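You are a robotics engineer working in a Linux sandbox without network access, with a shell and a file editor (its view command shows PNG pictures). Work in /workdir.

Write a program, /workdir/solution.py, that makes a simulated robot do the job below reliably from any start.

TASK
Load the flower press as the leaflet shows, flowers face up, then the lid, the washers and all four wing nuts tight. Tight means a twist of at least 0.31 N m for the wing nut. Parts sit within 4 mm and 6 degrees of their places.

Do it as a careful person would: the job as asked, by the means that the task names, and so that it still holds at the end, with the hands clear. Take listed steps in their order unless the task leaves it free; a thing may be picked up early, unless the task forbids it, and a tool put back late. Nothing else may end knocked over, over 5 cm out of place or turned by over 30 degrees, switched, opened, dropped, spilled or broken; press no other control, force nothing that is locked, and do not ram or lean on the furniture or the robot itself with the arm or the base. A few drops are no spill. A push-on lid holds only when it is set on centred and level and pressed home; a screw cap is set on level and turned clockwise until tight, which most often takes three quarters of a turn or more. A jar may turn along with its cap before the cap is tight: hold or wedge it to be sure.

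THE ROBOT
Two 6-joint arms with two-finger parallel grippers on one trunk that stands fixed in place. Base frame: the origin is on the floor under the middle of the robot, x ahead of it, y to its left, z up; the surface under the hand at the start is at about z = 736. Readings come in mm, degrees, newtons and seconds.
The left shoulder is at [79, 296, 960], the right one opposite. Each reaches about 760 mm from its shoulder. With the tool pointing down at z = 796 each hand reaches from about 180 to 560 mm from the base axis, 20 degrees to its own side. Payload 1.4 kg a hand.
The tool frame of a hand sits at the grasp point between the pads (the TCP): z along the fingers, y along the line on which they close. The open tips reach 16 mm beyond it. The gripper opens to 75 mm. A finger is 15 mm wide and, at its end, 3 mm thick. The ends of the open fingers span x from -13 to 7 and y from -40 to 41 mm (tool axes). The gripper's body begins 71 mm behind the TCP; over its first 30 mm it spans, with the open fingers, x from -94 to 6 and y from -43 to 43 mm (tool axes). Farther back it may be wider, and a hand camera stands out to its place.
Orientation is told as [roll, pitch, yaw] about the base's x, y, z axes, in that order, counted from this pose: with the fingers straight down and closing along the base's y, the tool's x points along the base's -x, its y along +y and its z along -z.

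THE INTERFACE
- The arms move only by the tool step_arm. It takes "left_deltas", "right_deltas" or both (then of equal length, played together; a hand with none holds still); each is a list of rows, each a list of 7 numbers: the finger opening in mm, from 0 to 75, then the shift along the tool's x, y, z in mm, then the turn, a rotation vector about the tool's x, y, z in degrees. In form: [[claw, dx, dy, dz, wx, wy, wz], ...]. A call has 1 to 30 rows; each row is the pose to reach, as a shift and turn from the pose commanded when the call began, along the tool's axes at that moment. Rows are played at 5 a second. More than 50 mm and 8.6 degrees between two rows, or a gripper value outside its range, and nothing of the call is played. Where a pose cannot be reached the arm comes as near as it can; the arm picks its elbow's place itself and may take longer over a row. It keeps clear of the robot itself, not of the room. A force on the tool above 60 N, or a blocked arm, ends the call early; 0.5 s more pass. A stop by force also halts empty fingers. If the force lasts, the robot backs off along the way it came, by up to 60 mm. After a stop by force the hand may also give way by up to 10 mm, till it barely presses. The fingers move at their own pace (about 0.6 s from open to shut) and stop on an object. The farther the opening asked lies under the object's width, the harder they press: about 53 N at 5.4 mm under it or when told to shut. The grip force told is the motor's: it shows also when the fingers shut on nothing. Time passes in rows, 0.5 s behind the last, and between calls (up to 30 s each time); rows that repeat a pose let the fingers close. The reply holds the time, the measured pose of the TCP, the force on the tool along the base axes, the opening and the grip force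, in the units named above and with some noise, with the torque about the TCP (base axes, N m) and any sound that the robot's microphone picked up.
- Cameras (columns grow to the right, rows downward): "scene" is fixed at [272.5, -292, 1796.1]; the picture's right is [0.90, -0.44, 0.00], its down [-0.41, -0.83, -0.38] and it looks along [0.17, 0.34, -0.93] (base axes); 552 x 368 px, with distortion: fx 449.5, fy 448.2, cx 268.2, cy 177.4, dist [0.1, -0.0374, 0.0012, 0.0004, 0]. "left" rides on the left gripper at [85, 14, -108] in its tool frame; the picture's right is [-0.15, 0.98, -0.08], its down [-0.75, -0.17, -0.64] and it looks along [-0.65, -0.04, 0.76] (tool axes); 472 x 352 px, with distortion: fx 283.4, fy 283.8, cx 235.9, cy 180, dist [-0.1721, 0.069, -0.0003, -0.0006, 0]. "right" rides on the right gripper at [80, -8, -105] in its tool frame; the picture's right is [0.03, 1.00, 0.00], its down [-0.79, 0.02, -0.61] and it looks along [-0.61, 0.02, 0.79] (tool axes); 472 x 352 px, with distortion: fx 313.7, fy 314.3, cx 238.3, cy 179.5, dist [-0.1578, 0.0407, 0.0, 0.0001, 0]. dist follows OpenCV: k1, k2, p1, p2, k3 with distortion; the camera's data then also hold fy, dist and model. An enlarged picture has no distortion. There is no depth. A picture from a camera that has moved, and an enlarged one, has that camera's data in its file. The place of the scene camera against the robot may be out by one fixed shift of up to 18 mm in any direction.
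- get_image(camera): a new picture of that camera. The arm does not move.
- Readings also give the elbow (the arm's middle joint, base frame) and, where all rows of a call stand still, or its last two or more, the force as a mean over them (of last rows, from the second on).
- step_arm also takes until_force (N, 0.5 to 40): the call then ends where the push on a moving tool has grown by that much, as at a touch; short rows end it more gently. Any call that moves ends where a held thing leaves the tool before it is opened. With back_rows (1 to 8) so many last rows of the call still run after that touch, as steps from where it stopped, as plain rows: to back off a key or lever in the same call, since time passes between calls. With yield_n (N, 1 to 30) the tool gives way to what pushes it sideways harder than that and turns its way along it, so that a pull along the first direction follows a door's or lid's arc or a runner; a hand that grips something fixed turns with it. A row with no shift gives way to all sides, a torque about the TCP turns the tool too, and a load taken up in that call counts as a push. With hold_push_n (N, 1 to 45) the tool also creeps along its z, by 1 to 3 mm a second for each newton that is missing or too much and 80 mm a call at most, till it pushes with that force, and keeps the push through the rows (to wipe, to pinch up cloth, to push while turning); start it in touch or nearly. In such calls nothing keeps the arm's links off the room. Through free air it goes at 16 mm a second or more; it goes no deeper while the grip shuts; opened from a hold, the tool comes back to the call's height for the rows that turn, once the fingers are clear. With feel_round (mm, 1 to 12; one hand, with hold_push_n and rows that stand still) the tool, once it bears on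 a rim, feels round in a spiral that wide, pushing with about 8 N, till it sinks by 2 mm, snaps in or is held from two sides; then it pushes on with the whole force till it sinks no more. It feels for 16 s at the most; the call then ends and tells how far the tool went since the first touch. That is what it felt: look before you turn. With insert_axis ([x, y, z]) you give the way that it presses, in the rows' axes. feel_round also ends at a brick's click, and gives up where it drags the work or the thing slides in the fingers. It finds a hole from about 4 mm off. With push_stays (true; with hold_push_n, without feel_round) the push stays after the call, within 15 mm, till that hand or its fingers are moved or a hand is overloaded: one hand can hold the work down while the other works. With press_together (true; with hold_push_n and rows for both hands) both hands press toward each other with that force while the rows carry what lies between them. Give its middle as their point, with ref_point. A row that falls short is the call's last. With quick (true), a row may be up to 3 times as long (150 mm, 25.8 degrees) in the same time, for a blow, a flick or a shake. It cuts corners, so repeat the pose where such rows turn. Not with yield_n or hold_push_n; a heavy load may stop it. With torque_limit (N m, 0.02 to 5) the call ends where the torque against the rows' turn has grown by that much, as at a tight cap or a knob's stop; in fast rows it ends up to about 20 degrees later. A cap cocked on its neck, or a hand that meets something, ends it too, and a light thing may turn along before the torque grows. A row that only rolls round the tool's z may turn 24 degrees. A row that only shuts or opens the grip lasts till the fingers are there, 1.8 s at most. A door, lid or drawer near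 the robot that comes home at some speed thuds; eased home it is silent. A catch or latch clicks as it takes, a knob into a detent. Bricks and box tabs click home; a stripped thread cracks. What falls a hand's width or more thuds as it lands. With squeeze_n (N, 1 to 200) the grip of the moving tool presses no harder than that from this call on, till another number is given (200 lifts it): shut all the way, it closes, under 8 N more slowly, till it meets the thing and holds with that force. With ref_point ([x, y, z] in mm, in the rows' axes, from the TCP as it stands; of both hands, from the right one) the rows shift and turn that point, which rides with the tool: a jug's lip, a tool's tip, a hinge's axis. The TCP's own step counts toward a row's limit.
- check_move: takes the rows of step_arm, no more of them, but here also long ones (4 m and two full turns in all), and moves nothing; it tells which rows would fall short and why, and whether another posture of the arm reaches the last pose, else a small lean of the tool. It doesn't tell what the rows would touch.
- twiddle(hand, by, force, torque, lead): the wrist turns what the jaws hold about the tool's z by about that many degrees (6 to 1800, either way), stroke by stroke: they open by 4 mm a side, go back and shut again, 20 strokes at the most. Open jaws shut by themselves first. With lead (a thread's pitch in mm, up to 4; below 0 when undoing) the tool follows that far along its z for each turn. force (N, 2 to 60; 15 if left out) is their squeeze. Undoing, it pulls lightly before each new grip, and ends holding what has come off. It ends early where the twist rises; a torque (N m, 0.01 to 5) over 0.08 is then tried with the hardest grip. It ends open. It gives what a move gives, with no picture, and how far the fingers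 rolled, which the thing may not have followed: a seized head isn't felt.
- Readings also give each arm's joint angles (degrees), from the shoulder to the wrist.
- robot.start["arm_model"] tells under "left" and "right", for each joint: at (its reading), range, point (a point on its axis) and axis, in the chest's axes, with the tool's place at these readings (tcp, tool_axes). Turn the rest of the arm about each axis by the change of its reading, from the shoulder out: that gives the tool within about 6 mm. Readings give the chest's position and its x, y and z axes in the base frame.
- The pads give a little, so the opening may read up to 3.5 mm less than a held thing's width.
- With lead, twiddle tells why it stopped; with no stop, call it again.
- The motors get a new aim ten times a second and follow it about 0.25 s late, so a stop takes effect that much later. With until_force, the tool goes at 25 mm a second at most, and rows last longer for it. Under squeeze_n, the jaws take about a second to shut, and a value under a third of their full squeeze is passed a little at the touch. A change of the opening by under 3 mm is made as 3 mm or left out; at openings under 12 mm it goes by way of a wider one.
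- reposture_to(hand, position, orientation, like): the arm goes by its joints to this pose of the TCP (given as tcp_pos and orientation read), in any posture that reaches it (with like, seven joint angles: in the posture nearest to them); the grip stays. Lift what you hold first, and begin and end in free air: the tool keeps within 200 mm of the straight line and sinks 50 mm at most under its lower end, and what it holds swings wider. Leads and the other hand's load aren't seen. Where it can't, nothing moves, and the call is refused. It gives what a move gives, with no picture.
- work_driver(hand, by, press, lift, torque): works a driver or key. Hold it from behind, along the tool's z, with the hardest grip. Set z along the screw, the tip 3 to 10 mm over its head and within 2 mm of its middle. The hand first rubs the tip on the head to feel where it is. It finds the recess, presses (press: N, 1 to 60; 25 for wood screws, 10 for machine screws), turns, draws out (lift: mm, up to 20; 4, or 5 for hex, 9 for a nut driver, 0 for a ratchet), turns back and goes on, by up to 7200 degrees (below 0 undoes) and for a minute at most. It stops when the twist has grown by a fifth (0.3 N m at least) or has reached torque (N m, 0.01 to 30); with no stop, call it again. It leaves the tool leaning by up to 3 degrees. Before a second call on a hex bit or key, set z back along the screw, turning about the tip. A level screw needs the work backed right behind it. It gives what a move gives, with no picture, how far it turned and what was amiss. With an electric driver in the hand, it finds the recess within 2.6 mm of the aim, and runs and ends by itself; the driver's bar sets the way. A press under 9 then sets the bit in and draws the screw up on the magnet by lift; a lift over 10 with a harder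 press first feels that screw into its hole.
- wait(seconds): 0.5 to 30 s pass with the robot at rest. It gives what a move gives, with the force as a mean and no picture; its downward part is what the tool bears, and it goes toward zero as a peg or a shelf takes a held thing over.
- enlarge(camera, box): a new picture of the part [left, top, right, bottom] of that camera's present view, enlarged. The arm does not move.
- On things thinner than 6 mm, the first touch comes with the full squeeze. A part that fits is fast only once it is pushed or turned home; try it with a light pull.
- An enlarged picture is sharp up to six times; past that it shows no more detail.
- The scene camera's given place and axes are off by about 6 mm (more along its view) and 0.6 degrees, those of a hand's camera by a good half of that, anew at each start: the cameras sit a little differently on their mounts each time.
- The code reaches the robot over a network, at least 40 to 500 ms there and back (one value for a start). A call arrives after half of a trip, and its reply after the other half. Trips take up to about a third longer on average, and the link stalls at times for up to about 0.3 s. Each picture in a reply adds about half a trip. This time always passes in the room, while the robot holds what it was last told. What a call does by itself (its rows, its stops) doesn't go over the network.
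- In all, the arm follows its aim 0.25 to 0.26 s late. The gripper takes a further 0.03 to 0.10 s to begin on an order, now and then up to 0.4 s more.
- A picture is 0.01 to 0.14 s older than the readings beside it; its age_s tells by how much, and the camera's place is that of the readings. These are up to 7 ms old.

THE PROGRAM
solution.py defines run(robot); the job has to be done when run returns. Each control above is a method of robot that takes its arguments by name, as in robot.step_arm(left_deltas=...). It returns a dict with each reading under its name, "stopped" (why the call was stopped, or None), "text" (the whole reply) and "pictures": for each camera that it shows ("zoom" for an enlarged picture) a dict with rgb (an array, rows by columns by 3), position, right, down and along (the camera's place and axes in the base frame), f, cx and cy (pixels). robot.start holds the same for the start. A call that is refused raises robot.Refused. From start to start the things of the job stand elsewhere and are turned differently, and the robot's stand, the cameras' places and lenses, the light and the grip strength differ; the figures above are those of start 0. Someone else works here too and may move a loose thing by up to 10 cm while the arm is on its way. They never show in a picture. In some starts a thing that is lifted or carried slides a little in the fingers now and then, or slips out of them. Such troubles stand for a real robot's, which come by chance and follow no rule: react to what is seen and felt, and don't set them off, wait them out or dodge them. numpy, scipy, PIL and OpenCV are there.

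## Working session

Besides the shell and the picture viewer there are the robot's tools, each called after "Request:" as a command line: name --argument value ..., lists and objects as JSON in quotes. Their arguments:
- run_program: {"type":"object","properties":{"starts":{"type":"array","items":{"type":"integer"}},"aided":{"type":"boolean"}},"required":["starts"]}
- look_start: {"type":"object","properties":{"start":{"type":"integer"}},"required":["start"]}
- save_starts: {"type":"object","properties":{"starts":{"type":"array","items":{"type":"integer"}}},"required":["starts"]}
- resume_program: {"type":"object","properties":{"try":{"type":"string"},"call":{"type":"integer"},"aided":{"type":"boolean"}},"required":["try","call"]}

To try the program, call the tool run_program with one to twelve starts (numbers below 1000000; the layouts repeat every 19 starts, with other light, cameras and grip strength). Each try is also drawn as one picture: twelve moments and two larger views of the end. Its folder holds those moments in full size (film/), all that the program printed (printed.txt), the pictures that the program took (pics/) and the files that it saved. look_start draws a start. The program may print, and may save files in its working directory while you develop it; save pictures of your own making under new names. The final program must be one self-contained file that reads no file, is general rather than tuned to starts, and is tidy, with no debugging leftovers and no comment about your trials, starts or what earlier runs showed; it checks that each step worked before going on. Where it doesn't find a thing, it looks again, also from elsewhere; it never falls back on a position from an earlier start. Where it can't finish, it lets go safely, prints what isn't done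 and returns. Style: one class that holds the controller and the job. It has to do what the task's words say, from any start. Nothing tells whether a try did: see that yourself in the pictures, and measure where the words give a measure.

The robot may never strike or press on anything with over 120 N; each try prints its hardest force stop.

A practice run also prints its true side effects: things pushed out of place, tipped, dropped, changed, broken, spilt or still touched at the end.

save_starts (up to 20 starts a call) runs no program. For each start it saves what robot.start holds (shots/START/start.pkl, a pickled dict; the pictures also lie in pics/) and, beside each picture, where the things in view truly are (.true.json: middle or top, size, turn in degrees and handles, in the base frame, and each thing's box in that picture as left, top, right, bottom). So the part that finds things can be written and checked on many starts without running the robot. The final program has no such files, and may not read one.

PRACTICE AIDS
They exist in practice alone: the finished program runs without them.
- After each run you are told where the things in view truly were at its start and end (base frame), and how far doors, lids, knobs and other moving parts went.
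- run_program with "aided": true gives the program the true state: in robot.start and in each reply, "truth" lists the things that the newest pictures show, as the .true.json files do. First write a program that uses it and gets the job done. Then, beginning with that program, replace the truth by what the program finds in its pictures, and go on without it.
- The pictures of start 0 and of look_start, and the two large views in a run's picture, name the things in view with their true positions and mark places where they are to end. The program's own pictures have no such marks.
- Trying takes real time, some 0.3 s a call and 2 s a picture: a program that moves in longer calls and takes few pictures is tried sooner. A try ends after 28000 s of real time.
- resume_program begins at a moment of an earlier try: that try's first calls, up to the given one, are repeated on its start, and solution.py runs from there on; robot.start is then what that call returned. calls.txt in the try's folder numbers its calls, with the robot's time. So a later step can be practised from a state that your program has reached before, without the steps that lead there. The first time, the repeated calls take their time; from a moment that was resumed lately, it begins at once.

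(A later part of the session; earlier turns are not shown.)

```bash
cd /workdir && cat src/60_hands.py
```

```text
    # ------------------------------------------------------------------ grasping

    SQUEEZE = {"card": 7, "lid": 50, "washer": 20, "nut": 25, "base": 25, "tray": 50}
    WIDTHS = {"card": (43, 55), "lid": (19, 27), "washer": (13.5, 19), "nut": (1.2, 34), "base": (1.5, 68),
              "tray": (1.5, 7)}
    BARRED = 200.0

    def clearance(self, tool, claw, held=None):
        """How much room the hand has beside it in a pose; its fingertips may just touch the ground."""
        hand = self.hand_at(shifted(tool, 3 * UP), claw)
        points = apply(hand.frame, self.hand_points(claw))
        room = points[:, 2].min() - self.table
        for other in self.others(held):
            near = points[self.outside(other, points) < 25]
            if len(near):
                room = min(room, self.distance(other, near), self.distance(hand, apply(other.frame, self.corners(other))))
        return room

    def strain(self, arm, tool, claw, held=None):
        """A cost for a pose that grows as reach and room get tight, and passes BARRED where they fail."""
        reach = min(self.solve(arm, shifted(tool, height * UP))[1] for height in (0, 45))
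        if reach < 3:
            return 2 * self.BARRED - reach
        room = self.clearance(tool, claw, held)
        return 20 / min(reach, 25) + (10 / min(room, 5) if room > 2 else self.BARRED + 10 - 5 * room)

    def holds(self, thing):
        """Ways to take a thing: the spot under the fingertips, the hand's yaw against the thing's,
        how far ahead of the spot the fingers are, their pitch, roll and opening, and a cost."""
        around = range(0, 360, 15)
        if thing.kind == "tray":
            rim = thing.parts[1].points[:, 0].mean()
            return [((rim, y, 5), yaw, 0, 0, 0, 26, 0) for y in (-70, 0, 70) for yaw in (-90, 90)]
        if thing.kind == "base" and any(part.kind == "lid" for part in self.fitted):
            return [((0, 0, 67), yaw, 0, pitch, 0, 45, pitch / 10) for yaw, pitch in product(around, (0, 20))]
        if thing.kind == "base":
            pairs = product((-52, 52), (0, 180), (0, 15, 30))
            return ([((x, 0, 54), yaw, 0, pitch, 0, 75, pitch / 20) for x, yaw, pitch in pairs]
                    + [((x, y, 58), yaw, 0, 35, 0, 26, 12) for x, y in self.STUDS for yaw in around[::2]])
        if thing.kind == "card" and thing.frame[2, 3] > self.table + 17:
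            return [((0, 0, 1), yaw, -13, 5, 0, 68, 0) for yaw in (0, 180)]
        if thing.kind == "card":
            return [((0, 0, low), yaw, -13, 5, roll, 68, low + abs(roll))
                    for low, yaw, roll in product((-4.5, -2, -0.4), (0, 180), (0, -3, 3)) if low < -1 or not roll]
        if thing.kind == "lid":
            return [((0, 0, 17), yaw, 0, pitch, 0, 50, pitch / 10 + abs(wrap(yaw - 90, 180)) / 60)
                    for yaw, pitch in product(around, range(0, 45, 8))]
        if thing.kind == "washer":
            return [((0, 0, low), yaw, 0, pitch, roll, 32, low + pitch / 5 + abs(roll) / 3)
                    for low, yaw, pitch, roll in product((-4.5, -0.4), around, range(0, 45, 8), (0, -7, 7))
                    if low < -1 or not roll]
        if lean(thing.frame) < 45:
            return [((0, 0, low), yaw, ahead, pitch, 0, 18, low / 3 + pitch / 5)
                    for (low, ahead), yaw, pitch in product(((6.5, 14), (9, 13), (11.5, 12)), (0, 180), (0, 15, 30))]
        to_stand_up = [(90, pitch, (45 - pitch) / 5) for pitch in (27, 36, 45) if lean(thing.frame) - pitch < 77]
        to_lay_better = [(yaw, pitch, 9 + pitch / 10) for yaw, pitch in product((-90, 90), (0, 20, 35))]
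        by_wing_tips = [((0, 0, 13), yaw, 0, pitch, 0, claw, cost + (claw < 45))
                        for (yaw, pitch, cost), claw in product(to_stand_up + to_lay_better, (39, 45))]
        return by_wing_tips + [((0, 0, 9), yaw + half, 0, pitch, 0, 30 + abs(yaw) / 4, 18 + abs(yaw) / 5 + pitch / 10)
                               for yaw, half, pitch in product(range(-60, 61, 20), (0, 180), (0, 20, 35))]

    def grasp_pose(self, thing, spot, yaw, ahead, pitch, roll):
        """The tool's pose for one of a thing's holds; beside a lying nut the fingertips touch the ground."""
        yaw += bearing(thing.frame[:, 0])
        place = apply(thing.frame, np.multiply(spot, thing.scale)) + spin(yaw)[:, 0] * ahead
        lowest = place[2] if lean(thing.frame) < 45 else apply(thing.frame, self.corners(thing))[:, 2].min() - 0.4
        tool = self.aimed(place, yaw, pitch, roll, point=(0.5 + pitch / 18, 0, 10))
        return shifted(tool, UP * (lowest - apply(tool, [(6.5, 0, 16), (-12, 0, 16)])[:, 2].min()))

    def choose_grasp(self, thing, errand):
        """The best hand and grasp for a thing, or None; errand gives the cost of what follows."""
        best, least = None, self.BARRED
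        for *hold, claw, cost in sorted(self.holds(thing), key=lambda hold: hold[-1]):
            tool = self.grasp_pose(thing, *hold)
            cost += 3 * thing.tried.count(hold)
            for arm in self.arms if cost + 2.8 < least else ():
                total = cost + self.strain(arm, tool, claw)
                if total < least:
                    total += errand(arm, thing, inverse(tool) @ thing.frame)
                if total < least:
                    best, least = Record(arm=arm, hold=hold, claw=claw), total
        print('grasp', thing.kind, self.middle(thing), best and (best.arm.name, best.hold, best.claw, '%.1f' % least))  # DEV
        return best

    def seize(self, thing, grasp):
        """Closes a hand on a thing, unless the thing is no longer where it was."""
        def goal(height=0):
            return shifted(self.grasp_pose(thing, *grasp.hold), height * UP)

        def seen(reach):
            view = self.close_up(arm, thing, 10)
            slant = norm(unit(self.middle(thing) - view.frame[:3, 3])[:2])
            return self.best_fit(thing, self.nearby(thing), [view], [2, 2, 1.5 * slant ** 5, 0, 0, 3], reach) > 0.5

        arm, expected = grasp.arm, thing.frame
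        self.travel(arm, goal(35), grasp.claw)
        self.anchor(arm)
        there = seen(8) if thing.kind == "tray" else self.spot(thing, [self.close_up(arm, thing)])
        if not there or self.apart(thing, expected, thing.frame) > 12 or thing.frame[:, 0] @ expected[:, 0] < 0:
            return False
        self.move(arm, goal(22), goal(1), step=5)
        for attempt in range(4):
            if not seen(4):
                break
            self.settle(arm, goal(), within=0.7, angle=1.0, tries=4)
            print('   settled', gap(goal(), self.hand(arm)), arm.q)  # DEV
            if attempt and norm(gap(goal(), self.hand(arm))[:3]) < attempt + 0.3:
                return self.close_on(arm, thing)
        self.move(arm, shifted(self.hand(arm), 35 * UP))
        return False

    def close_on(self, arm, thing):
        """Shuts a hand and notes how the thing has come to sit in it; tells whether it met the thing."""
        for rows in (4, 1, 1, 1):
            if self.opening(arm) - self.grip(arm, 0, rows, squeeze_n=self.SQUEEZE[thing.kind]) < 0.5:
                break
        middle, starts, tilt = self.middle(thing), self.nearby(thing), 5 * (thing.kind == "nut")
        if tilt:
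            starts = [pose(spin(yaw), middle) @ shifted(thing.frame, -middle) for yaw in (0, -15, 15, -30, 30)]
        spread = [2, 2, 0.1 + tilt / 10, tilt, tilt, 3 + tilt]
        self.best_fit(thing, starts, [self.close_up(arm, thing, 10)], spread, 4, enough=0.85)
        thing.taken_at, thing.width = self.hand(arm), self.opening(arm)
        thing.grip = thing.first_grip = inverse(thing.taken_at) @ thing.frame
        print('  seized', self.opening(arm), gap(self.hand(arm), self.grasp_pose(thing, *thing.tried[-1])))  # DEV
        least, most = self.WIDTHS[thing.kind]
        if least <= thing.width <= most:
            return True
        self.let_go(arm)
        return False

    def pick_up(self, thing, errand):
        """Lifts a thing; returns the arm that holds it, or None once the thing has been looked for anew."""
        grasp = self.choose_grasp(thing, errand)
        thing.tried.append(grasp and grasp.hold)
        if grasp and self.seize(thing, grasp):
            arm = grasp.arm
            arm.held, arm.load = thing, np.r_[UP * (thing.kind == "lid"), 0, 0, 0]
            if self.move(arm, shifted(self.hand(arm), 25 * UP), step=5) and self.see_held(arm):
                return arm
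            if self.opening(arm) > 1.2:
                self.move(arm, shifted(thing.taken_at, 2 * UP), step=5)
            self.let_go(arm)
        if self.find_again(thing, 30) and thing.kind in ("nut", "washer"):
            stubborn = len(thing.tried) % 3 == 0 and self.underside(thing) < self.table + 8
            if stubborn or thing.tried[-2:] == [None, None]:
                self.draw_clear(thing)
                self.find_again(thing, 30)
        return None

    def draw_clear(self, thing):
        """Draws a small thing that no grasp fits into the open, with the fingertips on top of it."""
        place, last, choices = self.middle(thing), thing.frame, [(self.BARRED, None, None, None)]
        for way in (40 * spin(angle)[:, 0] for angle in range(0, 360, 20)):
            lane = place + 5 * UP * (thing.kind == "washer") + np.outer((0.3, 0.6, 1, 1.3), way)
            thing.frame = shifted(last, way)
            if min(self.distance(other, lane) for other in self.others(thing)) > 4:
                stuck = self.choose_grasp(thing, lambda *_: 0) is None
                for arm, yaw, pitch in product(self.arms, range(0, 360, 30), (0, 25, 50)):
                    tool = self.aimed(place + 3 * UP, yaw, pitch, point=(min(pitch, 6), 0, 16))
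                    cost = sum(self.strain(arm, shifted(tool, shift), 6, thing) for shift in (0, way))
                    choices.append((cost + 40 * stuck + pitch / 5 + way[0] / 10, arm, shifted(tool, -7 * UP), way))
        _, arm, tool, way = min(choices, key=lambda choice: choice[0])
        thing.frame = last
        print('draw', '%.1f' % _, way, tool is not None and (bearing(-tool[:, 0]), lean(tool)))  # DEV
        if arm and self.travel(arm, shifted(tool, 30 * UP), 6):
            self.move(arm, tool, shifted(tool, way), shifted(tool, way + 30 * UP), step=4)
            thing.frame = shifted(last, 0.6 * way)

    def still_holds(self, arm):
        """Whether the fingers are as far apart as when they closed on what they hold."""
        return abs(self.opening(arm) - arm.held.width) < 0.5 + 0.3 * min(arm.held.width, 10)

    def see_held(self, arm, views=None):
        """Measures how a thing sits in the fingers; tells whether it is still there, about as it was taken."""
        thing, tool = arm.held, self.hand(arm)
        thing.frame = tool @ thing.grip
        if not self.still_holds(arm):
            return False
        views = views or [self.close_up(arm, thing, 12)]
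        starts = [tool @ nudged(thing.grip, np.array([x, 0, 0, 0, pitch, 0]))
                  for pitch, x in product((0, -10, 10), (0, -2.5, 2.5, -5, 5))]
        support = self.best_fit(thing, starts, views, (2.5, 1, 2.5, 1.5, 3, 2), 4, tool)
        print('   held %.2f %d' % (support, self.tries), gap(inverse(tool) @ thing.frame, thing.grip), self.opening(arm))  # DEV
        if support > 0.55:
            thing.grip = inverse(tool) @ thing.frame
        return support > 0.55 and norm(gap(thing.grip, thing.first_grip)[3:5]) < 25

    def let_go(self, arm):
        """Opens a hand a little and draws it up."""
        if arm.held:
            arm.held.frame = self.hand(arm) @ arm.held.grip
        self.grip(arm, min(75, max(self.opening(arm) + 12, 18)))
        arm.held, arm.load = None, np.zeros(6)
        self.move(arm, shifted(self.hand(arm), 35 * UP), step=8)

    def fetch(self, kind, face, errand):
        """Gets a loose thing of a kind into a hand, wherever it has got to; returns that arm."""
        searches = 0
        for _ in range(30):
            choice = [thing for thing in self.loose(kind) if thing.face == face]
            if all(len(thing.tried) >= self.DOUBTFUL + 2 * searches for thing in choice):
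                searches += 1
                if searches > 3:
                    break
                self.take_stock([kind], [(500,), (250, 420, 590), (300, 470)][searches - 1])
                continue
            thing = min(choice, key=lambda thing: thing.frame[0, 3] + 3 * lean(thing.frame) + 150 * len(thing.tried))
            if lean(thing.frame) > 45:
                self.set_aside(thing)
                continue
            arm = self.pick_up(thing, errand)
            if arm:
                return arm
        raise RuntimeError(f"no {face or kind} could be {'picked up' if choice else 'found'}")

    def set_aside(self, nut, reserved=()):
        """Puts a nut on a free spot near the robot, as nearly upright as the hand can turn it."""
        arm = self.pick_up(nut, lambda arm, *_: 5 * (arm is self.left))
        if arm:
            nut.tried = []
            self.put_down(arm, self.berth(arm, nut, reserved))

    def berth(self, arm, nut, reserved):
        """The tool's pose for setting a nut down; should it stay on its side, the next grasp can stand it up."""
        def placed(tilt, yaw=0, spot=np.zeros(3)):
            return self.resting(nut, spin(yaw) @ rot([tilt, 0, 0]), spot) @ inverse(nut.grip)

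        def drop(tilt):
            return max(0.0, -apply(placed(tilt), self.hand_points(44))[:, 2].min())

        def awkward(tilt):
            pitch, roll = placed(tilt)[2, :2]
            return max(0, pitch - 0.56, -pitch - 0.72, abs(roll) - 0.2, drop(tilt) / 40 - 0.1)

        tilt = min((0, 10, 20, 28, 35, 41, 96, 118), key=awkward)
        spots = np.array(list(product(range(220, 420, 20), range(-380, 400, 20), [self.table + drop(tilt) + 0.5])))
        room = np.min([self.outside(other, spots) for other in (*self.others(nut), *reserved)], axis=0)
        stretch = np.abs(norm((spots - arm.shoulder)[:, :2]) - 290)
        merit = np.minimum(room, 55) - (stretch / 35) ** 2 - 25 * (spots[:, 1] > -130)
        choices = []
        for rank, spot in enumerate(spots[np.argsort(-merit)[:40:2]]):
            for yaw in range(0, 360, 15):
                cost = rank / 5 + self.strain(arm, placed(tilt, yaw, spot), 44, nut)
                if tilt > 30 and cost < self.BARRED:
                    cost += min(self.strain(arm, self.aimed(spot + 15 * UP, yaw + 90, 45), 45, nut), 50)
                choices.append((cost, placed(tilt, yaw, spot)))
            if min(cost for cost, _ in choices) < rank + 8:
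                break
        print('  berth', tilt, '%.1f' % drop(tilt), rank, *[(c, t[:3, 3], bearing(-t[:, 0])) for c, t in [min(choices, key=lambda pair: pair[0])]])  # DEV
        return min(choices, key=lambda pair: pair[0])[1]

    def put_down(self, arm, tool):
        """Lets go of the held thing with the hand in a pose, and looks where it has come to rest."""
        thing = arm.held
        if self.travel(arm, shifted(tool, 15 * UP)) and self.move(arm, tool, step=4):
            self.settle(arm, tool, within=(3, 3, 0.8), angle=2, tries=2)
        self.let_go(arm)
        self.find_again(thing, 25, arm)
```

```bash
cd /workdir && cat src/80_load.py
```

```text
    # ------------------------------------------------------------------ loading the press

    PROBES = [(0, 0), (0, 0), (1.2, 0), (-1.2, 0), (0, 1), (0, -1), (2.4, 0), (-2.4, 0)]

    def seats(self, kind, place, face):
        """The poses on the press in which a part may end; all flowers point the same way."""
        yaws = range(0, 360, 180 if kind in ("card", "lid") else 15)
        flowers = [part for part in self.fitted if part.face not in (None, "spacer")]
        if flowers and face not in (None, "spacer"):
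            yaws = [bearing(flowers[0].seat[:, 0])]
        return [pose(spin(yaw), np.multiply(place, self.scale)) for yaw in yaws]

    def install(self, kind, place, face=None):
        """Fetches a part and sets it on the press, until it is seen to sit there."""
        def best_seat(arm, thing, grip):
            claw = {"card": 60, "lid": 36, "washer": 28, "nut": 18}[kind]
            tools = [shifted(self.press.frame @ seat @ inverse(grip), 7 * UP) for seat in seats]
            costs = [self.strain(arm, tool, claw, thing) for tool in tools]
            return min(costs), seats[np.argmin(costs)]

        seats = self.seats(kind, place, face)
        for _ in range(6):
            arm = self.fetch(kind, face, lambda *how: best_seat(*how)[0])
            part = arm.held
            part.seat = best_seat(arm, part, part.grip)[1]
            if self.lower_onto_studs(arm, part):
                self.let_go(arm)
            elif self.opening(arm) > 1.5:
                self.put_down(arm, part.taken_at)
                continue
            else:
                self.let_go(arm)
            last = part.frame
            arrived = norm(gap(last, self.press.frame @ part.seat)[:2]) < 15
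            if arrived and any(self.sits(arm, part, yaw) for yaw in (None, 0, 90)):
                self.forget(part)
                self.fitted.append(part)
                if kind == "lid":
                    on_top = [solid(apply(part.seat, piece.points * self.scale) / self.scale) for piece in part.parts]
                    self.press.parts = on_top + self.press.parts
                self.mark(face or kind)  # DEV
                return
            part.frame = last
            self.find_again(part, 50, arm)
        raise RuntimeError(f"the {face or kind} could not be set on the press")

    def lower_onto_studs(self, arm, part):
        """Threads the held part past the tips of the studs and dowels; tells whether it got to its seat."""
        release = part.seat[2, 3] + {"card": 4.5, "washer": 5.5}.get(part.kind, 0.0)
        gates = np.multiply([self.STUD_TOP] + [self.DOWEL_TOP] * (part.kind == "card"), self.scale)
        if not self.approach(arm, part, gates[0]):
            return False
        self.move(arm, self.over_seat(part, gates[0] + 10), step=5)
        for gate in gates:
            if not any(self.pass_gate(arm, part, gate, max(gate - 9, release), probe) for probe in self.PROBES):
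                return False
        if release < gates[-1] - 10:
            self.bring(arm, part, release, 1.2)
        return True

    def approach(self, arm, part, height):
        """Carries the held part to where the press shows past it; tells whether both are seen there."""
        for _ in range(4):
            before = self.press.frame
            self.travel(arm, self.lookout(arm, part, height))
            self.anchor(arm)
            part.frame = self.hand(arm) @ part.grip
            if not self.still_holds(arm):
                return False
            if not self.see_press(self.look(arm)):
                self.find_press()
            elif norm(gap(self.press.frame, before)) < 6:
                self.press.sighted = self.press.frame
                return self.see_both(arm, part, height)
        return False

    def line_up(self, arm, part, gate, aside):
        """Brings the held part just above tips of a height; returns how far off it stays, or None if it is lost."""
        off, damping = np.zeros(6), 0.0
        for _ in range(5):
            if not self.still_holds(arm):
                return None
            self.bring(arm, part, gate + 2, 0.4, aside - damping * np.r_[off[:2], 0])
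            if not self.see_both(arm, part, gate):
                return None
            before, off = off, gap(self.over_seat(part, gate + 2, aside) @ part.grip, part.frame)
            damping = 0.4 * (off[:2] @ before[:2] < 0)
            print('   off', off)  # DEV
            if norm(off[:2]) + abs(off[5]) * (part.kind in ("card", "lid")) < (0.9 if part.kind == "card" else 0.6):
                break
        return np.r_[off[:2], 0]

    def pass_gate(self, arm, part, gate, below, probe):
        """Lines the held part up over tips of a height and lowers it; tells whether it went past them."""
        aside = spin(bearing(self.hand(arm)[:, 0])) @ np.r_[probe, 0]
        off = self.line_up(arm, part, gate, aside)
        if off is None:
            return False
        aside -= off / 2
        self.bring(arm, part, max(gate - 1.5, below), 0.55, aside)
        self.bring(arm, part, below, 1.5, aside)
        if part.kind == "lid" and (self.hand(arm) - self.over_seat(part, below))[2, 3] > 5:
            spiral = [aside + spin(45 * k)[:, 0] * (1 + k / 10) for k in range(25)]
            self.move(arm, *(self.over_seat(part, below, shift) for shift in spiral + [aside]))
            print('   stirred', gap(self.over_seat(part, below), self.hand(arm)))  # DEV
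        if not self.see_both(arm, part, gate):
            return False
        corners = apply(inverse(self.press.frame) @ part.frame, part.parts[0].points * [1, 1, 0] * part.scale)
        height = corners[:, 2].max() if part.kind == "card" else corners[:, 2].mean()
        centred = norm(corners.mean(0)[:2] - part.seat[:2, 3]) < 2
        print('  gate %.1f %.1f' % (height - gate, below - gate), gap(inverse(self.press.frame) @ part.frame, part.seat), self.ft(arm), self.n)  # DEV
        if height < gate - 4 or (centred and height < below + 2.5):
            return True
        self.bring(arm, part, gate + 4, 2, aside)
        return False

    def over_seat(self, part, height, aside=(0, 0, 0)):
        """The tool's pose that has the held part at a height above the press's foot."""
        frame = shifted(self.press.frame @ part.seat, aside + UP * (height - part.seat[2, 3]))
        return frame @ inverse(part.grip)

    def bring(self, arm, part, height, within, aside=(0, 0, 0)):
        goal = self.over_seat(part, height, aside)
        if norm(gap(goal, self.hand(arm))[:3]) > 5:
            self.move(arm, goal, step=2.5)
        angle = within * np.array([1.5, 1.5, 0.8]) if part.kind in ("card", "lid") else 2.5
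        self.settle(arm, goal, part.grip[:3, 3], (within, within, max(within, 0.8)), angle, int(1.7 / within ** 2) + 1)
        print('   bring %.1f' % height, gap(goal @ part.grip, self.hand(arm) @ part.grip), self.n)  # DEV

    def lookout(self, arm, part, height):
        """A pose near the one over the seat from which the camera sees the studs past the held part."""
        studs = self.STUDS * self.scale if part.kind in ("card", "lid") else [part.seat[:2, 3]]
        marks = apply(self.press.frame, [(x + dx, y + dy, z * self.scale) for (x, y), dx, dy, z
                                         in product(studs, (-3, 3), (-3, 3), (60, 68, 75))])
        lens, choices = self.lenses[arm.name], []
        for x, y, z in product(*[(0, -12, 12, -40, 40, -60, 60)] * 2, (10, 22)) if part.kind != "card" else [(0, 0, 10)]:
            tool = self.over_seat(part, height + z, self.press.frame[:3, :3] @ [x, y, 0])
            view = Record(rgb=lens["rgb"], f=lens["f"], centre=np.array([lens["cx"], lens["cy"]]),
                          frame=tool @ arm.mount, tool=tool, opening=self.opening(arm))
            part.frame = tool @ part.grip
            seen = self.in_sight(view, marks) & ~self.hides(part, view.frame[:3, 3], marks, 1)
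            choices.append((seen.mean() - norm([x, y, z]) / 200 - (self.solve(arm, tool)[1] < 3), tool))
        return max(choices, key=lambda pair: pair[0])[1]

    def see_both(self, arm, part, height):
        """Measures the held part and the press in the same pictures; tells whether the part is still held."""
        large = part.kind in ("card", "lid")
        part.frame, target = self.hand(arm) @ part.grip, self.over_seat(part, height - 6) @ part.grip
        views = [self.look(arm, np.vstack([self.around(apply(frame, (x, 0, 0)), 40 if large else 20)
                                           for frame in (part.frame, target)])) for x in ((-55, 55) if large else (0,))]
        if not self.see_held(arm, views):
            return False
        if part.kind == "lid":
            self.press.frame = self.press.sighted
            self.fit(self.press, views + [self.look(arm)], [0.7, 0.7, 0.2, 0, 0, 0.3], 2.5)
        elif not self.see_press(self.look(arm)):
            return False
        elif large:
            self.fit(self.press, views, [1, 1, 0.3, 0, 0, 0.7], 2)
        else:
            stud = self.make_thing("stud", self.press.frame @ pose(None, part.seat[:3, 3] * [1, 1, 0]))
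            support = self.fit(stud, views, [0.6, 0.6, 0, 0, 0, 0], 2)
            print('   stud %.2f' % support, apply(inverse(self.press.frame), stud.frame[:3, 3])[:2] - part.seat[:2, 3], self.press.frame[2, 3] - self.table)  # DEV
            if support > 0.5:
                part.seat = pose(part.seat, [*apply(inverse(self.press.frame), stud.frame[:3, 3])[:2], part.seat[2, 3]])
        return True

    def see_press(self, view):
        """Follows the press in a wide picture; tells whether it is still about where it was."""
        last = self.press.frame
        if self.fit(self.press, [view], [3, 3, 1, 0, 0, 2], 6) > 0.72:
            self.press.frame[2, 3] = np.clip(self.press.frame[2, 3], self.table - 2, self.table + 2)
            return True
        self.press.frame = last
        return self.spot(self.press, [view])

    def sits(self, arm, part, yaw):
        """Whether a part that was let go lies on its seat, seen from where the hand is or with it at a yaw."""
        part.frame = self.press.frame @ part.seat
        if yaw is None:
            self.move(arm, self.raised(arm, self.hand(arm)))
        else:
            self.peer(arm, self.middle(part), 240, yaw, 24)
        if not self.see_press(self.look(arm)):
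            self.find_press()
        part.frame = seat = self.press.frame @ part.seat
        if part.kind == "nut":
            return self.see_nut(arm, part)
        view = self.close_up(arm, part, 12)
        support = self.fit(part, [view], [1.5, 1.5, 0.5, 1, 2, 2], 4)
        there = support > 0.66 and self.looks_right(part, view)
        print('   support %.2f' % support)  # DEV
        off = gap(part.frame, seat)
        print('  sits', there, off)  # DEV
        return there and norm(off[:3]) < 3.5 and lean(part.frame) < (9 if part.kind == "washer" else 3)
```

```bash
cd /workdir && cat dev/harness.py && cat tmp/t2.py && cat tmp/tw.py
```

```text
import sys,pickle,os,time,glob,traceback
from fp import *
np.set_printoptions(precision=2,suppress=True,linewidth=200)
T0=time.time()
class Dev(FlowerPress):
    budget=600; marked=0; between=1100
    def __init__(s,robot,resume=None):
        global T0; T0=time.time()
        if resume:
            s.__dict__.update(pickle.load(open('/workdir/runs/'+resume,'rb'))); s.robot=robot
            if 'left_tcp_pos' in robot.start: s.now=robot.start
            for a in s.arms: a.load=np.zeros(6)+a.load*(np.ndim(a.load)>0)
        else:
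            super().__init__(robot); s.n=0; s.truth0=robot.start.get('truth'); s.key='%.0f_%.0f_%.0f'%tuple(s.scene_pose[:3,3])
        s.vfile=open('views.pkl','ab')
    def call(s,control,**kw):
        if time.time()-T0>Dev.budget or (Dev.budget<1e9 and time.time()-max(T0,Dev.marked)>Dev.between) or (Dev.budget<1e9 and os.path.exists('/workdir/STOP')): Dev.budget=1e9; raise KeyError('dev budget')
        s.n+=1
        r=super().call(control,**kw)
        if r.get('truth'): s.truth=r['truth']
        if control not in('enlarge','get_image'):
            odd=[l for l in r['text'].split('\n') if not l.startswith(('stops so far','time_s','left_','right_','chest','left joints','right joints'))]
            if odd: print('  [%d %s]'%(s.n,control),odd)
        return r
    def look(s,*a,**k):
        v=super().look(*a,**k); v.n=s.n; v.truth=getattr(s,'truth',None)
        d=dict(v.__dict__); d.pop('rgb'); pickle.dump(d,s.vfile); s.vfile.flush(); return v
    def mark(s,name):
        s.call('wait',seconds=0.5); Dev.marked=time.time()
        pickle.dump({k:v for k,v in s.__dict__.items() if k not in('robot','vfile')},open(f'ck_{s.n}.pkl','wb')); print('CK',name,s.n,'t=%.0f real=%.0f'%(s.now['time_s'],time.time()-T0))
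    def calibrate(s):
        f=f'/workdir/cache/{s.key}.pkl'
        if os.path.exists(f):
            d=pickle.load(open(f,'rb')); s.table=d['table']; s.table_tone=d['tone']
            for a in s.arms: a.offset,a.foot,a.mount=d[a.name]; s.anchor(a); s.park(a)
        else:
            super().calibrate()
            d=dict(table=s.table,tone=s.table_tone,**{a.name:(a.offset,a.foot,a.mount) for a in s.arms})
            pickle.dump(d,open(s.key+'.cal','wb'))
            try: pickle.dump(d,open(f,'wb'))
            except OSError: pass
    def job(s,first=0,last=6):
        try:
            for f in [s.calibrate,s.get_to_know,s.arrange,s.load_cards,s.close_press,s.fasten][first:last]: f(); s.mark('STEP '+f.__name__)
            s.withdraw(); print('SUCCESS')
        except Exception: traceback.print_exc(file=sys.stdout); s.mark('fail')
    def see(s):
        s.call('get_image',camera='scene'); T=list(s.truth)
        for c in('left','right'):
            s.call('get_image',camera=c); T+=[t for t in s.truth if not any(t['name']==u['name'] and norm(np.array(t['centre'])-u['centre'])<3 for u in T)]
        s.truth=T
    def tp(s,name,near=None):
        s.see(); t=s.true(name,near,True)[0]; print('   T',t['name'],t['centre'],t['yaw'],t['tilt']); return np.array(t['centre']),t['yaw']
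    def tell(s,arm,nut):
        if not s.truth0: return
        s.look(arm); p=apply(s.press.frame,nut.seat[:3,3])
        print('      T',[(t['centre'],t['yaw']) for t in s.true('lid',None,True)[:1]+s.true('nut',p,True)[:1]],arm.load[5])
    def ft(s,a): return np.r_[s.now.get(a.name+'_mean force',s.now[a.name+'_force']),s.now[a.name+'_ft_torque']]
    def true(s,name,near=None,fresh=False):
        T=[t for t in (s.truth if fresh else s.truth0) if name in t['name'] and ('tray' in name or 'tray' not in t['name'])]
        if near is not None: T.sort(key=lambda t:norm(np.array(t['centre'][:2])-near[:2]))
        return T
def views(run):
    out={}; f=open(f'/workdir/runs/{run}/views.pkl','rb'); pics=sorted(glob.glob(f'/workdir/runs/{run}/pics/*zoom.png'),key=lambda p:int(os.path.basename(p).split('_')[0]))
    while True:
        try: d=pickle.load(f)
        except EOFError:
            for v,p in zip(list(out.values())[::-1],pics[::-1]): v.file=p
            return out
        out[d['n']]=LazyView(run=run,**d)
class LazyView(Record):
    def __getattr__(s,k):
        if k!='rgb': raise AttributeError(k)
        s.rgb=cv2.imread(s.file)[...,::-1].copy(); return s.rgb
def offline(run,ck=None):
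    f=f'/workdir/runs/{run}/ck_{ck}.pkl' if ck else min(glob.glob(f'/workdir/runs/{run}/ck_*.pkl'),key=lambda f:int(f.split('_')[-1][:-4]))
    s=Dev.__new__(Dev); s.__dict__.update(pickle.load(open(f,'rb')))
    for a in s.arms: a.load=np.zeros(6)
    upgrade(s); return s
def upgrade(s):
    if not hasattr(s,'parts_tray'): s.parts_tray=min(s.loose('tray'),key=lambda t:t.frame[1,3],default=None)
def grid(v,frame,half,pitch,step):
    "picture on the xy plane of frame; rows x, columns y, grid lines every step"
    n=[int(2*h/pitch) for h in half]
    im=np.ascontiguousarray(FlowerPress.rectify(v,frame@pose(None,[-half[0],-half[1],0]),n,pitch)[...,::-1]); o=im.copy()
    for a in np.arange(-(max(half)//step),max(half)//step+1)*step:
        r,c=int(round((a+half[0])/pitch)),int(round((a+half[1])/pitch))
        cv2.line(o,(0,r),(n[1],r),(255,255,0)); cv2.line(o,(c,0),(c,n[0]),(255,255,0))
        for i in(im,o): cv2.putText(i,'%g'%a,(0,r),0,0.35,(0,0,255)); cv2.putText(i,'%g'%a,(c,10),0,0.35,(0,0,255))
    return cv2.addWeighted(im,.7,o,.3,0)
def overlay(s,v,things,z=1):
    im=cv2.resize(np.ascontiguousarray(v.rgb[...,::-1]),None,fx=z,fy=z)
    for t in things:
        for p in s.project(v,s.outline(t,v)[0]): cv2.circle(im,tuple((((p+.5)*z-.5)*16).astype(int)),8,(0,255,0),-1,cv2.LINE_AA,4)
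    return im
def label(im,t):
    cv2.putText(im,t,(2,12),0,.45,(0,0,255)); return im
def from_truth(s,t):
    n=t['name']; kind='base' if 'base' in n else 'lid' if 'lid' in n else 'washer' if 'washer' in n else 'nut' if 'nut' in n else 'card'
    return s.make_thing(kind,pose(spin(t['yaw']),np.array(t['centre'])-UP*t['size'][2]/2),n.split()[0] if kind=='card' else None)
import sys; sys.path.insert(0,'/workdir/dev')
from mock import *
s=offline(sys.argv[1],int(sys.argv[2])); Dev.budget=1e9
for t in s.fitted+s.things: t.rests=[(0,0)]
Z={id(n):62.0 for n in s.on_press('nut')}
class M(Mock):
    def nut(m,a):
        T=s.hand(a); p=apply(T,(0,0,16))
        for n in s.on_press('nut'):
            c=apply(s.press.frame,n.seat[:3,3])
            if norm((c-p)[:2])<6 and p[2]<c[2]+9 and m.claw[a.name]<10: return n
    def width(m,a): return 12.4 if m.nut(a) else m.claw[a.name]
    def twist(m,a):
        n=m.nut(a)
        if not n: return 0.05
        z=Z[id(n)]; return 0.06+max(0,59.65-z)*0.486+max(0,58.7-z)*360*0.03
    def moved(m,a,T0,T1):
        n=m.nut(a)
        if n: Z[id(n)]+=gap(T1,T0)[5]/360
s.robot=M(s)
s.look=lambda *a,**k:None; s.see_press=lambda v:True; s.mark=lambda n:print('MARK',n,s.n,s.now['time_s'])
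def see_nut(arm,nut):
    nut.seat[2,3]=Z[id(nut)]*s.scale; nut.frame=s.press.frame@nut.seat; print('see',Z[id(nut)]); return True
s.see_nut=see_nut
site=s.press_site(*s.FOR_TURNING)
if abs(wrap(bearing(site[:,0])-bearing(s.press.frame[:,0])))>90: site=site@pose(spin(180))
s.press.frame=site; print(site[:3,3],bearing(site[:,0]))
s.fasten(); s.withdraw()
# clearances
tr=s.robot.trace; last={}
worst=[]
for n,name,T,c,q in tr:
    last[name]=(T,c)
    if len(last)==2:
        (A,ca),(B,cb)=last['left'],last['right']
        pa,pb=apply(A,s.hand_points(ca)),apply(B,s.hand_points(cb))
        d=norm(pa[:,None]-pb[None]).min()
        worst.append((d,n))
print('hands',sorted(worst)[:3])
cl=[(s.distance(s.press,apply(T,s.hand_points(c))),n,name) for n,name,T,c,q in tr]
print('press',sorted(cl)[:5], sorted(set((round(c[0]),c[1],c[2]) for c in cl if c[0]<1))[:20])
import sys,re
for run in sys.argv[1:]:
    print('==',run); line=''
    on=False
    for l in open(f'/workdir/runs/{run}/log.txt'):
        if l.startswith('  hub'): on=True
        m=re.match(r'   nut [\d.]+ \[(.*?)\] (\S+) press \[(.*?)\] (\S+) (\d+)',l)
        if m: z=m[1].split()[2]; py=m[4]; pp=[round(float(x)) for x in m[3].split()[:2]]; n=m[5]
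        if not on: continue
        if m: line+=f'\n  z={z} p={pp},{py} n={n}'
        elif l.startswith('  hub'): line+=' hub '+l.split()[1]+' @'+l.split()[2]
        elif l.startswith('   turned'):
            g=re.findall(r'\[(.*?)\]',l); o=re.search(r'\] ([\d.]+) \[',l)[1]
            line+=' %s:%s'%(l.split()[1],g[1].split()[5])
        elif l.startswith('CK'): line+='\n'+l.strip()
        elif l.startswith('grasp base'): line+=' DRAG'
        elif 'no nut' in l or 'no tip' in l or l.startswith('  ['): line+=' '+l.strip()[:100]
    print(line)
```

```bash
cd /workdir && python3 tmp/tw.py 029_start0 | cut -c1-260 | head -120; ls runs | tail -30
```

```text
== 029_start0
 hub 13.2 @-8 -80:0.08
  z=64.55 p=[342, -9],96.5 n=1261 hub 12.9 @101 -80:0.08
  z=64.19 p=[343, -11],95.1 n=1268 hub 13.2 @101 -80:0.05
  z=63.6 p=[344, -13],91.1 n=1277 hub 12.9 @101 -80:0.06
  z=63.01 p=[345, -15],89.6 n=1284 hub 13.4 @100 -81:0.08
  z=62.5 p=[346, -16],87.8 n=1292 hub 13.2 @99 -81:0.05
  z=61.85 p=[347, -18],83.5 n=1299 hub 12.9 @100 -81:0.1
  z=61.54 p=[349, -20],79.7 n=1307 hub 12.6 @100 -82:0.09
  z=61.22 p=[350, -21],75.5 n=1317 hub 12.9 @100 -82:0.1
  z=60.61 p=[350, -21],74.2 n=1325 hub 12.9 @99 -82:0.08
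  z=60.2 p=[349, -21],73.7 n=1333
CK run_down 1334 t=1746 real=2615 DRAG
  z=63.37 p=[342, -11],97.7 n=1355 hub 12.9 @7 -74:0.11
  z=64.27 p=[339, -11],95.8 n=1362 hub 12.9 @107 -74:0.06
  z=64.08 p=[339, -11],95.5 n=1369 hub 12.9 @107 -74:0.07
  z=63.58 p=[338, -11],94.5 n=1379 hub 12.9 @108 -74:0.05
  z=63.03 p=[338, -10],92.0 n=1387 hub 12.9 @108 -74:0.08
  z=62.36 p=[335, -9],90.0 n=1396 hub 12.9 @108 -74:0.06
  z=61.85 p=[333, -9],88.1 n=1404 hub 13.2 @108 -73:0.06
  z=61.46 p=[332, -8],87.0 n=1412 hub 12.9 @109 -73:0.11
  z=61.12 p=[332, -7],84.6 n=1419 hub 12.9 @109 -73:0.09
  z=60.59 p=[329, -6],82.6 n=1429 hub 12.9 @108 -73:0.09
  z=60.02 p=[328, -5],81.3 n=1436
CK run_down 1437 t=1918 real=2933 DRAG
  z=64.54 p=[341, -13],97.7 n=1460 hub 12.9 @-9 -165:0.09 DRAG
  z=64.28 p=[339, -32],97.4 n=1495
  z=64.32 p=[339, -30],97.5 n=1498 hub 13.2 @54 -167:0.11
  z=63.8 p=[339, -29],94.5 n=1506 hub 13.2 @14 -167:0.08
  z=63.34 p=[340, -28],91.3 n=1514 hub 13.2 @15 -167:0.07
  z=62.73 p=[339, -27],89.1 n=1523 hub 12.9 @15 -164:0.09
  z=62.14 p=[340, -27],87.8 n=1532 hub 12.9 @19 -164:0.08
  z=61.69 p=[341, -26],87.4 n=1541 hub 13.2 @17 -163:0.07
  z=61.31 p=[341, -25],86.3 n=1550 hub 12.9 @19 -163:0.1
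  z=60.69 p=[341, -25],84.7 n=1558 hub 13.2 @17 -163:0.09
  z=60.25 p=[339, -24],81.1 n=1568
CK run_down 1569 t=2145 real=3338 DRAG
  z=64.73 p=[345, -15],97.6 n=1590 hub 12.9 @-10 -156:0.03
  z=64.82 p=[344, -15],97.5 n=1598 hub 12.9 @25 -156:0.08
  z=64.16 p=[344, -13],92.5 n=1608 hub 13.2 @26 -156:0.08
  z=63.83 p=[347, -11],90.5 n=1616 hub 12.9 @26 -156:0.1
  z=63.25 p=[349, -9],87.7 n=1626 hub 12.9 @25 -155:0.1
  z=62.55 p=[352, -7],85.4 n=1634 hub 13.2 @27 -155:0.08
  z=62.13 p=[354, -7],83.5 n=1644 hub 12.9 @26 -154:0.07
  z=61.81 p=[358, -6],82.4 n=1652 hub 12.9 @27 -154:0.04
  z=61.9 p=[357, -6],79.8 n=1660 hub 4.5 @28
  z=61.43 p=[361, -4],79.4 n=1666 hub 12.6 @27 -154:0.06
  z=60.67 p=[365, -3],77.3 n=1674 hub 12.9 @28 -153:0.1
  z=60.25 p=[366, 0],71.5 n=1682
CK run_down 1683 t=2342 real=3681 DRAG
  z=60.36 p=[345, -7],98.6 n=1706 hub 12.6 @35 -10:0.02 -55:0.05 -100:0.06 -145:0.04 -164:0.12
  z=59.8 p=[346, -7],96.7 n=1725 hub 12.9 @18 -22:0.05 -67:0.08 -110:0.07 -154:0.17 -164:0.2
  z=59.27 p=[349, -5],93.8 n=1744 hub 12.9 @18 -15:0.17 -51:0.21 -84:0.24 -114:0.27 -142:0.42 -158:0.77
  z=59.27 p=[353, -9],87.8 n=1767
  z=59.17 p=[353, -9],87.6 n=1771
CK tighten 1772 t=2474 real=4143 DRAG
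  z=60.19 p=[339, -1],100.5 n=1796 hub 12.9 @56 11:0.08 -32:0.07 -76:0.04 -121:0.04 -155:0.1
  z=59.79 p=[342, 0],98.7 n=1814 hub 12.9 @26 -15:0.09 -58:0.1 -99:0.18 -135:0.19 -155:0.25
  z=59.33 p=[349, 1],90.8 n=1835
  z=59.23 p=[349, 1],90.9 n=1839 hub 12.9 @27 -2:0.31 -27:0.35 -49:0.37 -69:0.46 -81:0.66
  z=58.87 p=[351, 1],88.3 n=1860
  z=58.93 p=[351, 0],88.1 n=1863
CK tighten 1864 t=2607 real=4603 DRAG
  z=59.95 p=[338, 6],99.8 n=1892 hub 13.2 @125 80:0.02 35:0.08 -8:0.06 -53:0.07 -78:0.06
  z=59.46 p=[339, 6],101.4 n=1912 hub 13.2 @103 58:0.44 43:0.74
  z=59.48 p=[333, 18],86.3 n=1928
  z=59.35 p=[335, 16],85.9 n=1932
CK tighten 1933 t=2718 real=4866 DRAG
  z=59.95 p=[333, 2],99.1 n=1955 hub 12.9 @127 82:0.09 40:0.03 -5:0.05 -50:0.08 -72:0.
  z=59.47 p=[332, 3],98.1 n=1973 hub 12.9 @109 64:0.06 20:0.16 -17:0.2 -51:0.09 -72:0.28
  z=59.18 p=[325, 2],88.1 n=1991
  z=59.21 p=[326, 2],87.9 n=1995 hub 13.2 @118 91:0.31 66:0.34 43:0.41 27:0.43 11:0.51 3:0.68
  z=58.93 p=[324, 5],83.6 n=2019
  z=59.03 p=[327, 3],82.9 n=2022
CK tighten 2023 t=2845 real=5244
CK STEP fasten 2024 t=2846 real=5245
028_start2
028_start3
028_start4
028_start5
028_start6
028_start8
029_start0
029_start10
029_start11
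029_start12
029_start13
029_start14
029_start15
029_start16
029_start17
029_start18
029_start7
029_start9
030_start1
030_start11
030_start12
030_start15
030_start2
030_start3
030_start5
030_start6
030_start7
030_start9
031_start5
032_start5
```

```bash
cd /workdir && python3 tmp/tw.py 029_start9 029_start10 029_start11 | cut -c1-200 | grep -v '^  z=6[1-9]' | head -130; grep -h '^CK' runs/029_start0/log.txt
```

```text
== 029_start9
 hub 12.4 @-28 -76:0.05
  z=60.93 p=[377, -25],68.7 n=1298 hub 12.2 @102 -79:0.07
  z=60.37 p=[377, -25],67.6 n=1306 hub 12.2 @102 -79:0.05
  z=59.78 p=[377, -27],66.9 n=1314
CK run_down 1315 t=1985 real=2868 DRAG
  z=60.65 p=[352, -20],83.6 n=1441 hub 12.2 @112 -70:0.05
  z=60.19 p=[351, -21],82.8 n=1449
CK run_down 1450 t=2238 real=3305 DRAG
  z=60.98 p=[341, -19],88.3 n=1731 hub 11.6 @17 -160:0.04
  z=60.36 p=[330, -18],76.1 n=1738 hub 12.0 @26 -160:0.08
  z=59.94 p=[327, -16],74.5 n=1746
CK run_down 1747 t=2826 real=4396 DRAG
  z=60.88 p=[386, 28],117.0 n=1864 hub 12.2 @33 -148:0.08
  z=60.37 p=[386, 31],117.2 n=1871 hub 12.2 @34 -148:0.11
  z=59.9 p=[388, 35],117.5 n=1878
CK run_down 1879 t=3083 real=4847 DRAG
  z=59.95 p=[366, 1],110.5 n=1901
  z=59.86 p=[366, 1],110.7 n=1904 hub 12.2 @-108 -153:0.03 -158:0.06
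  z=59.82 p=[364, 0],109.6 n=1915 hub 12.2 @21 -24:0.16 -61:0.18 -96:0.25 -126:0.27 -154:0.3 -158:0.2
  z=59.48 p=[364, -1],108.5 n=1937 hub 12.2 @23 -11:0.32 -35:0.3 -60:0.29 -87:0.42 -103:0.74
  z=58.98 p=[374, -5],98.1 n=1957
  z=59. p=[373, -7],97.7 n=1960
CK tighten 1961 t=3209 real=5297 DRAG
  z=59.85 p=[359, -4],110.5 n=1987 hub 12.1 @27 -18:0.08 -61:0.07 -105:0.09 -147:0.17 -153:0.19
  z=59.5 p=[359, -4],107.2 n=2005 hub 12.4 @28 -7:0.26 -35:0.25 -65:0.33 -88:0.39
CK fail 2017 t=3307 real=5623
== 029_start10
 hub 13.2 @107 -76:0.04
  z=60.46 p=[392, -38],61.1 n=1430 hub 13.2 @100 -81:0.05
  z=60. p=[394, -39],57.6 n=1438
CK run_down 1439 t=2542 real=3366 DRAG
  z=60.73 p=[376, -63],65.9 n=1540 hub 12.8 @105 -78:0.08
  z=60.26 p=[376, -67],62.0 n=1548
CK run_down 1549 t=2775 real=3782 DRAG
  z=60.92 p=[344, -29],87.6 n=1679 hub 12.8 @18 -163:0.09
  z=60.28 p=[344, -29],87.3 n=1687
CK run_down 1688 t=3068 real=4303 DRAG
  z=60.55 p=[368, -7],98.7 n=1797 hub 12.8 @28 -153:0.08
  z=59.98 p=[369, -5],97.2 n=1807
CK run_down 1808 t=3320 real=4721 DRAG
  z=60.38 p=[360, -5],108.8 n=1830 hub 12.8 @40 -5:0.03 -50:0.06 -95:0.1 -136:0.05 -163:0.1
  z=59.88 p=[358, -5],106.8 n=1850 hub 12.8 @19 -23:0.04 -68:0.07 -112:0.22 -144:0.21 -163:0.2
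  z=59.26 p=[360, -5],104.5 n=1870 hub 12.8 @19 -14:0.26 -43:0.28 -70:0.33 -93:0.32 -117:0.36 -138:0.5 -148:0.85
  z=59.2 p=[363, -9],96.3 n=1896
  z=59.15 p=[363, -9],96.3 n=1900
CK tighten 1901 t=3492 real=5334 DRAG
  z=59.91 p=[360, -9],108.8 n=1923 hub 12.0 @40 -5:0.06 -50:0.06 -94:0.09 -137:0.15 -154:0.08
  z=59.5 p=[361, -11],104.9 n=1943
CK fail 1947 t=3586 real=5611
== 029_start11
 hub 12.2 @85 -76:0.11
  z=60.66 p=[346, -7],58.8 n=1612 hub 12.0 @104 -76:0.07
  z=60.1 p=[346, -7],57.4 n=1621
CK run_down 1622 t=2631 real=3503 DRAG
  z=60.8 p=[348, -21],59.6 n=1724 hub 12.0 @109 -70:0.13
  z=60.38 p=[348, -20],58.4 n=1732 hub 12.0 @111 -70:0.14
  z=59.83 p=[347, -21],59.3 n=1741
CK run_down 1742 t=2863 real=3903 DRAG
  z=60.89 p=[330, -20],94.8 n=1883 hub 12.2 @17 -164:0.09
  z=60.39 p=[328, -21],93.9 n=1892 hub 12.0 @18 -164:0.07
  z=59.89 p=[320, -25],87.0 n=1900
CK run_down 1901 t=3174 real=4487 DRAG
  z=60.7 p=[320, -17],-81.6 n=2044 hub 12.0 @10 -170:0.08
  z=60.21 p=[320, -20],-82.8 n=2054
CK run_down 2055 t=3482 real=5031
  z=60.1 p=[320, -20],-82.4 n=2061 hub 12.0 @-37 -82:0.02 -120:0.11
  z=59.8 p=[322, -19],-82.4 n=2075 hub 12.2 @62 21:0.03 -24:0.08 -67:0.14 -105:0.22 -120:0.21
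  z=59.37 p=[325, -23],-84.7 n=2097 hub 12.2 @63 30:0.22 -2:0.25 -32:0.27 -60:0.32 -84:0.37 -104:0.48 -115:0.76
  z=59.37 p=[335, -33],-95.3 n=2124
CK fail 2126 t=3604 real=5607
CK STEP calibrate 5 t=8 real=5
CK STEP get_to_know 89 t=147 real=137
CK STEP arrange 184 t=322 real=341
CK spacer 245 t=389 real=457
CK daisy 307 t=451 real=573
CK spacer 374 t=515 real=699
CK pansy 463 t=604 real=874
CK spacer 542 t=685 real=1046
CK fern 615 t=765 real=1183
CK spacer 671 t=822 real=1299
CK STEP load_cards 696 t=864 real=1349
CK lid 740 t=920 real=1441
CK washer 821 t=1033 real=1594
CK washer 859 t=1080 real=1667
CK washer 896 t=1128 real=1754
CK washer 931 t=1172 real=1818
CK STEP close_press 932 t=1173 real=1819
CK nut 980 t=1221 real=1902
CK nut 1054 t=1327 real=2028
CK nut 1137 t=1440 real=2152
CK nut 1232 t=1565 real=2288
CK run_down 1334 t=1746 real=2615
CK run_down 1437 t=1918 real=2933
CK run_down 1569 t=2145 real=3338
CK run_down 1683 t=2342 real=3681
CK tighten 1772 t=2474 real=4143
CK tighten 1864 t=2607 real=4603
CK tighten 1933 t=2718 real=4866
CK tighten 2023 t=2845 real=5244
CK STEP fasten 2024 t=2846 real=5245
```

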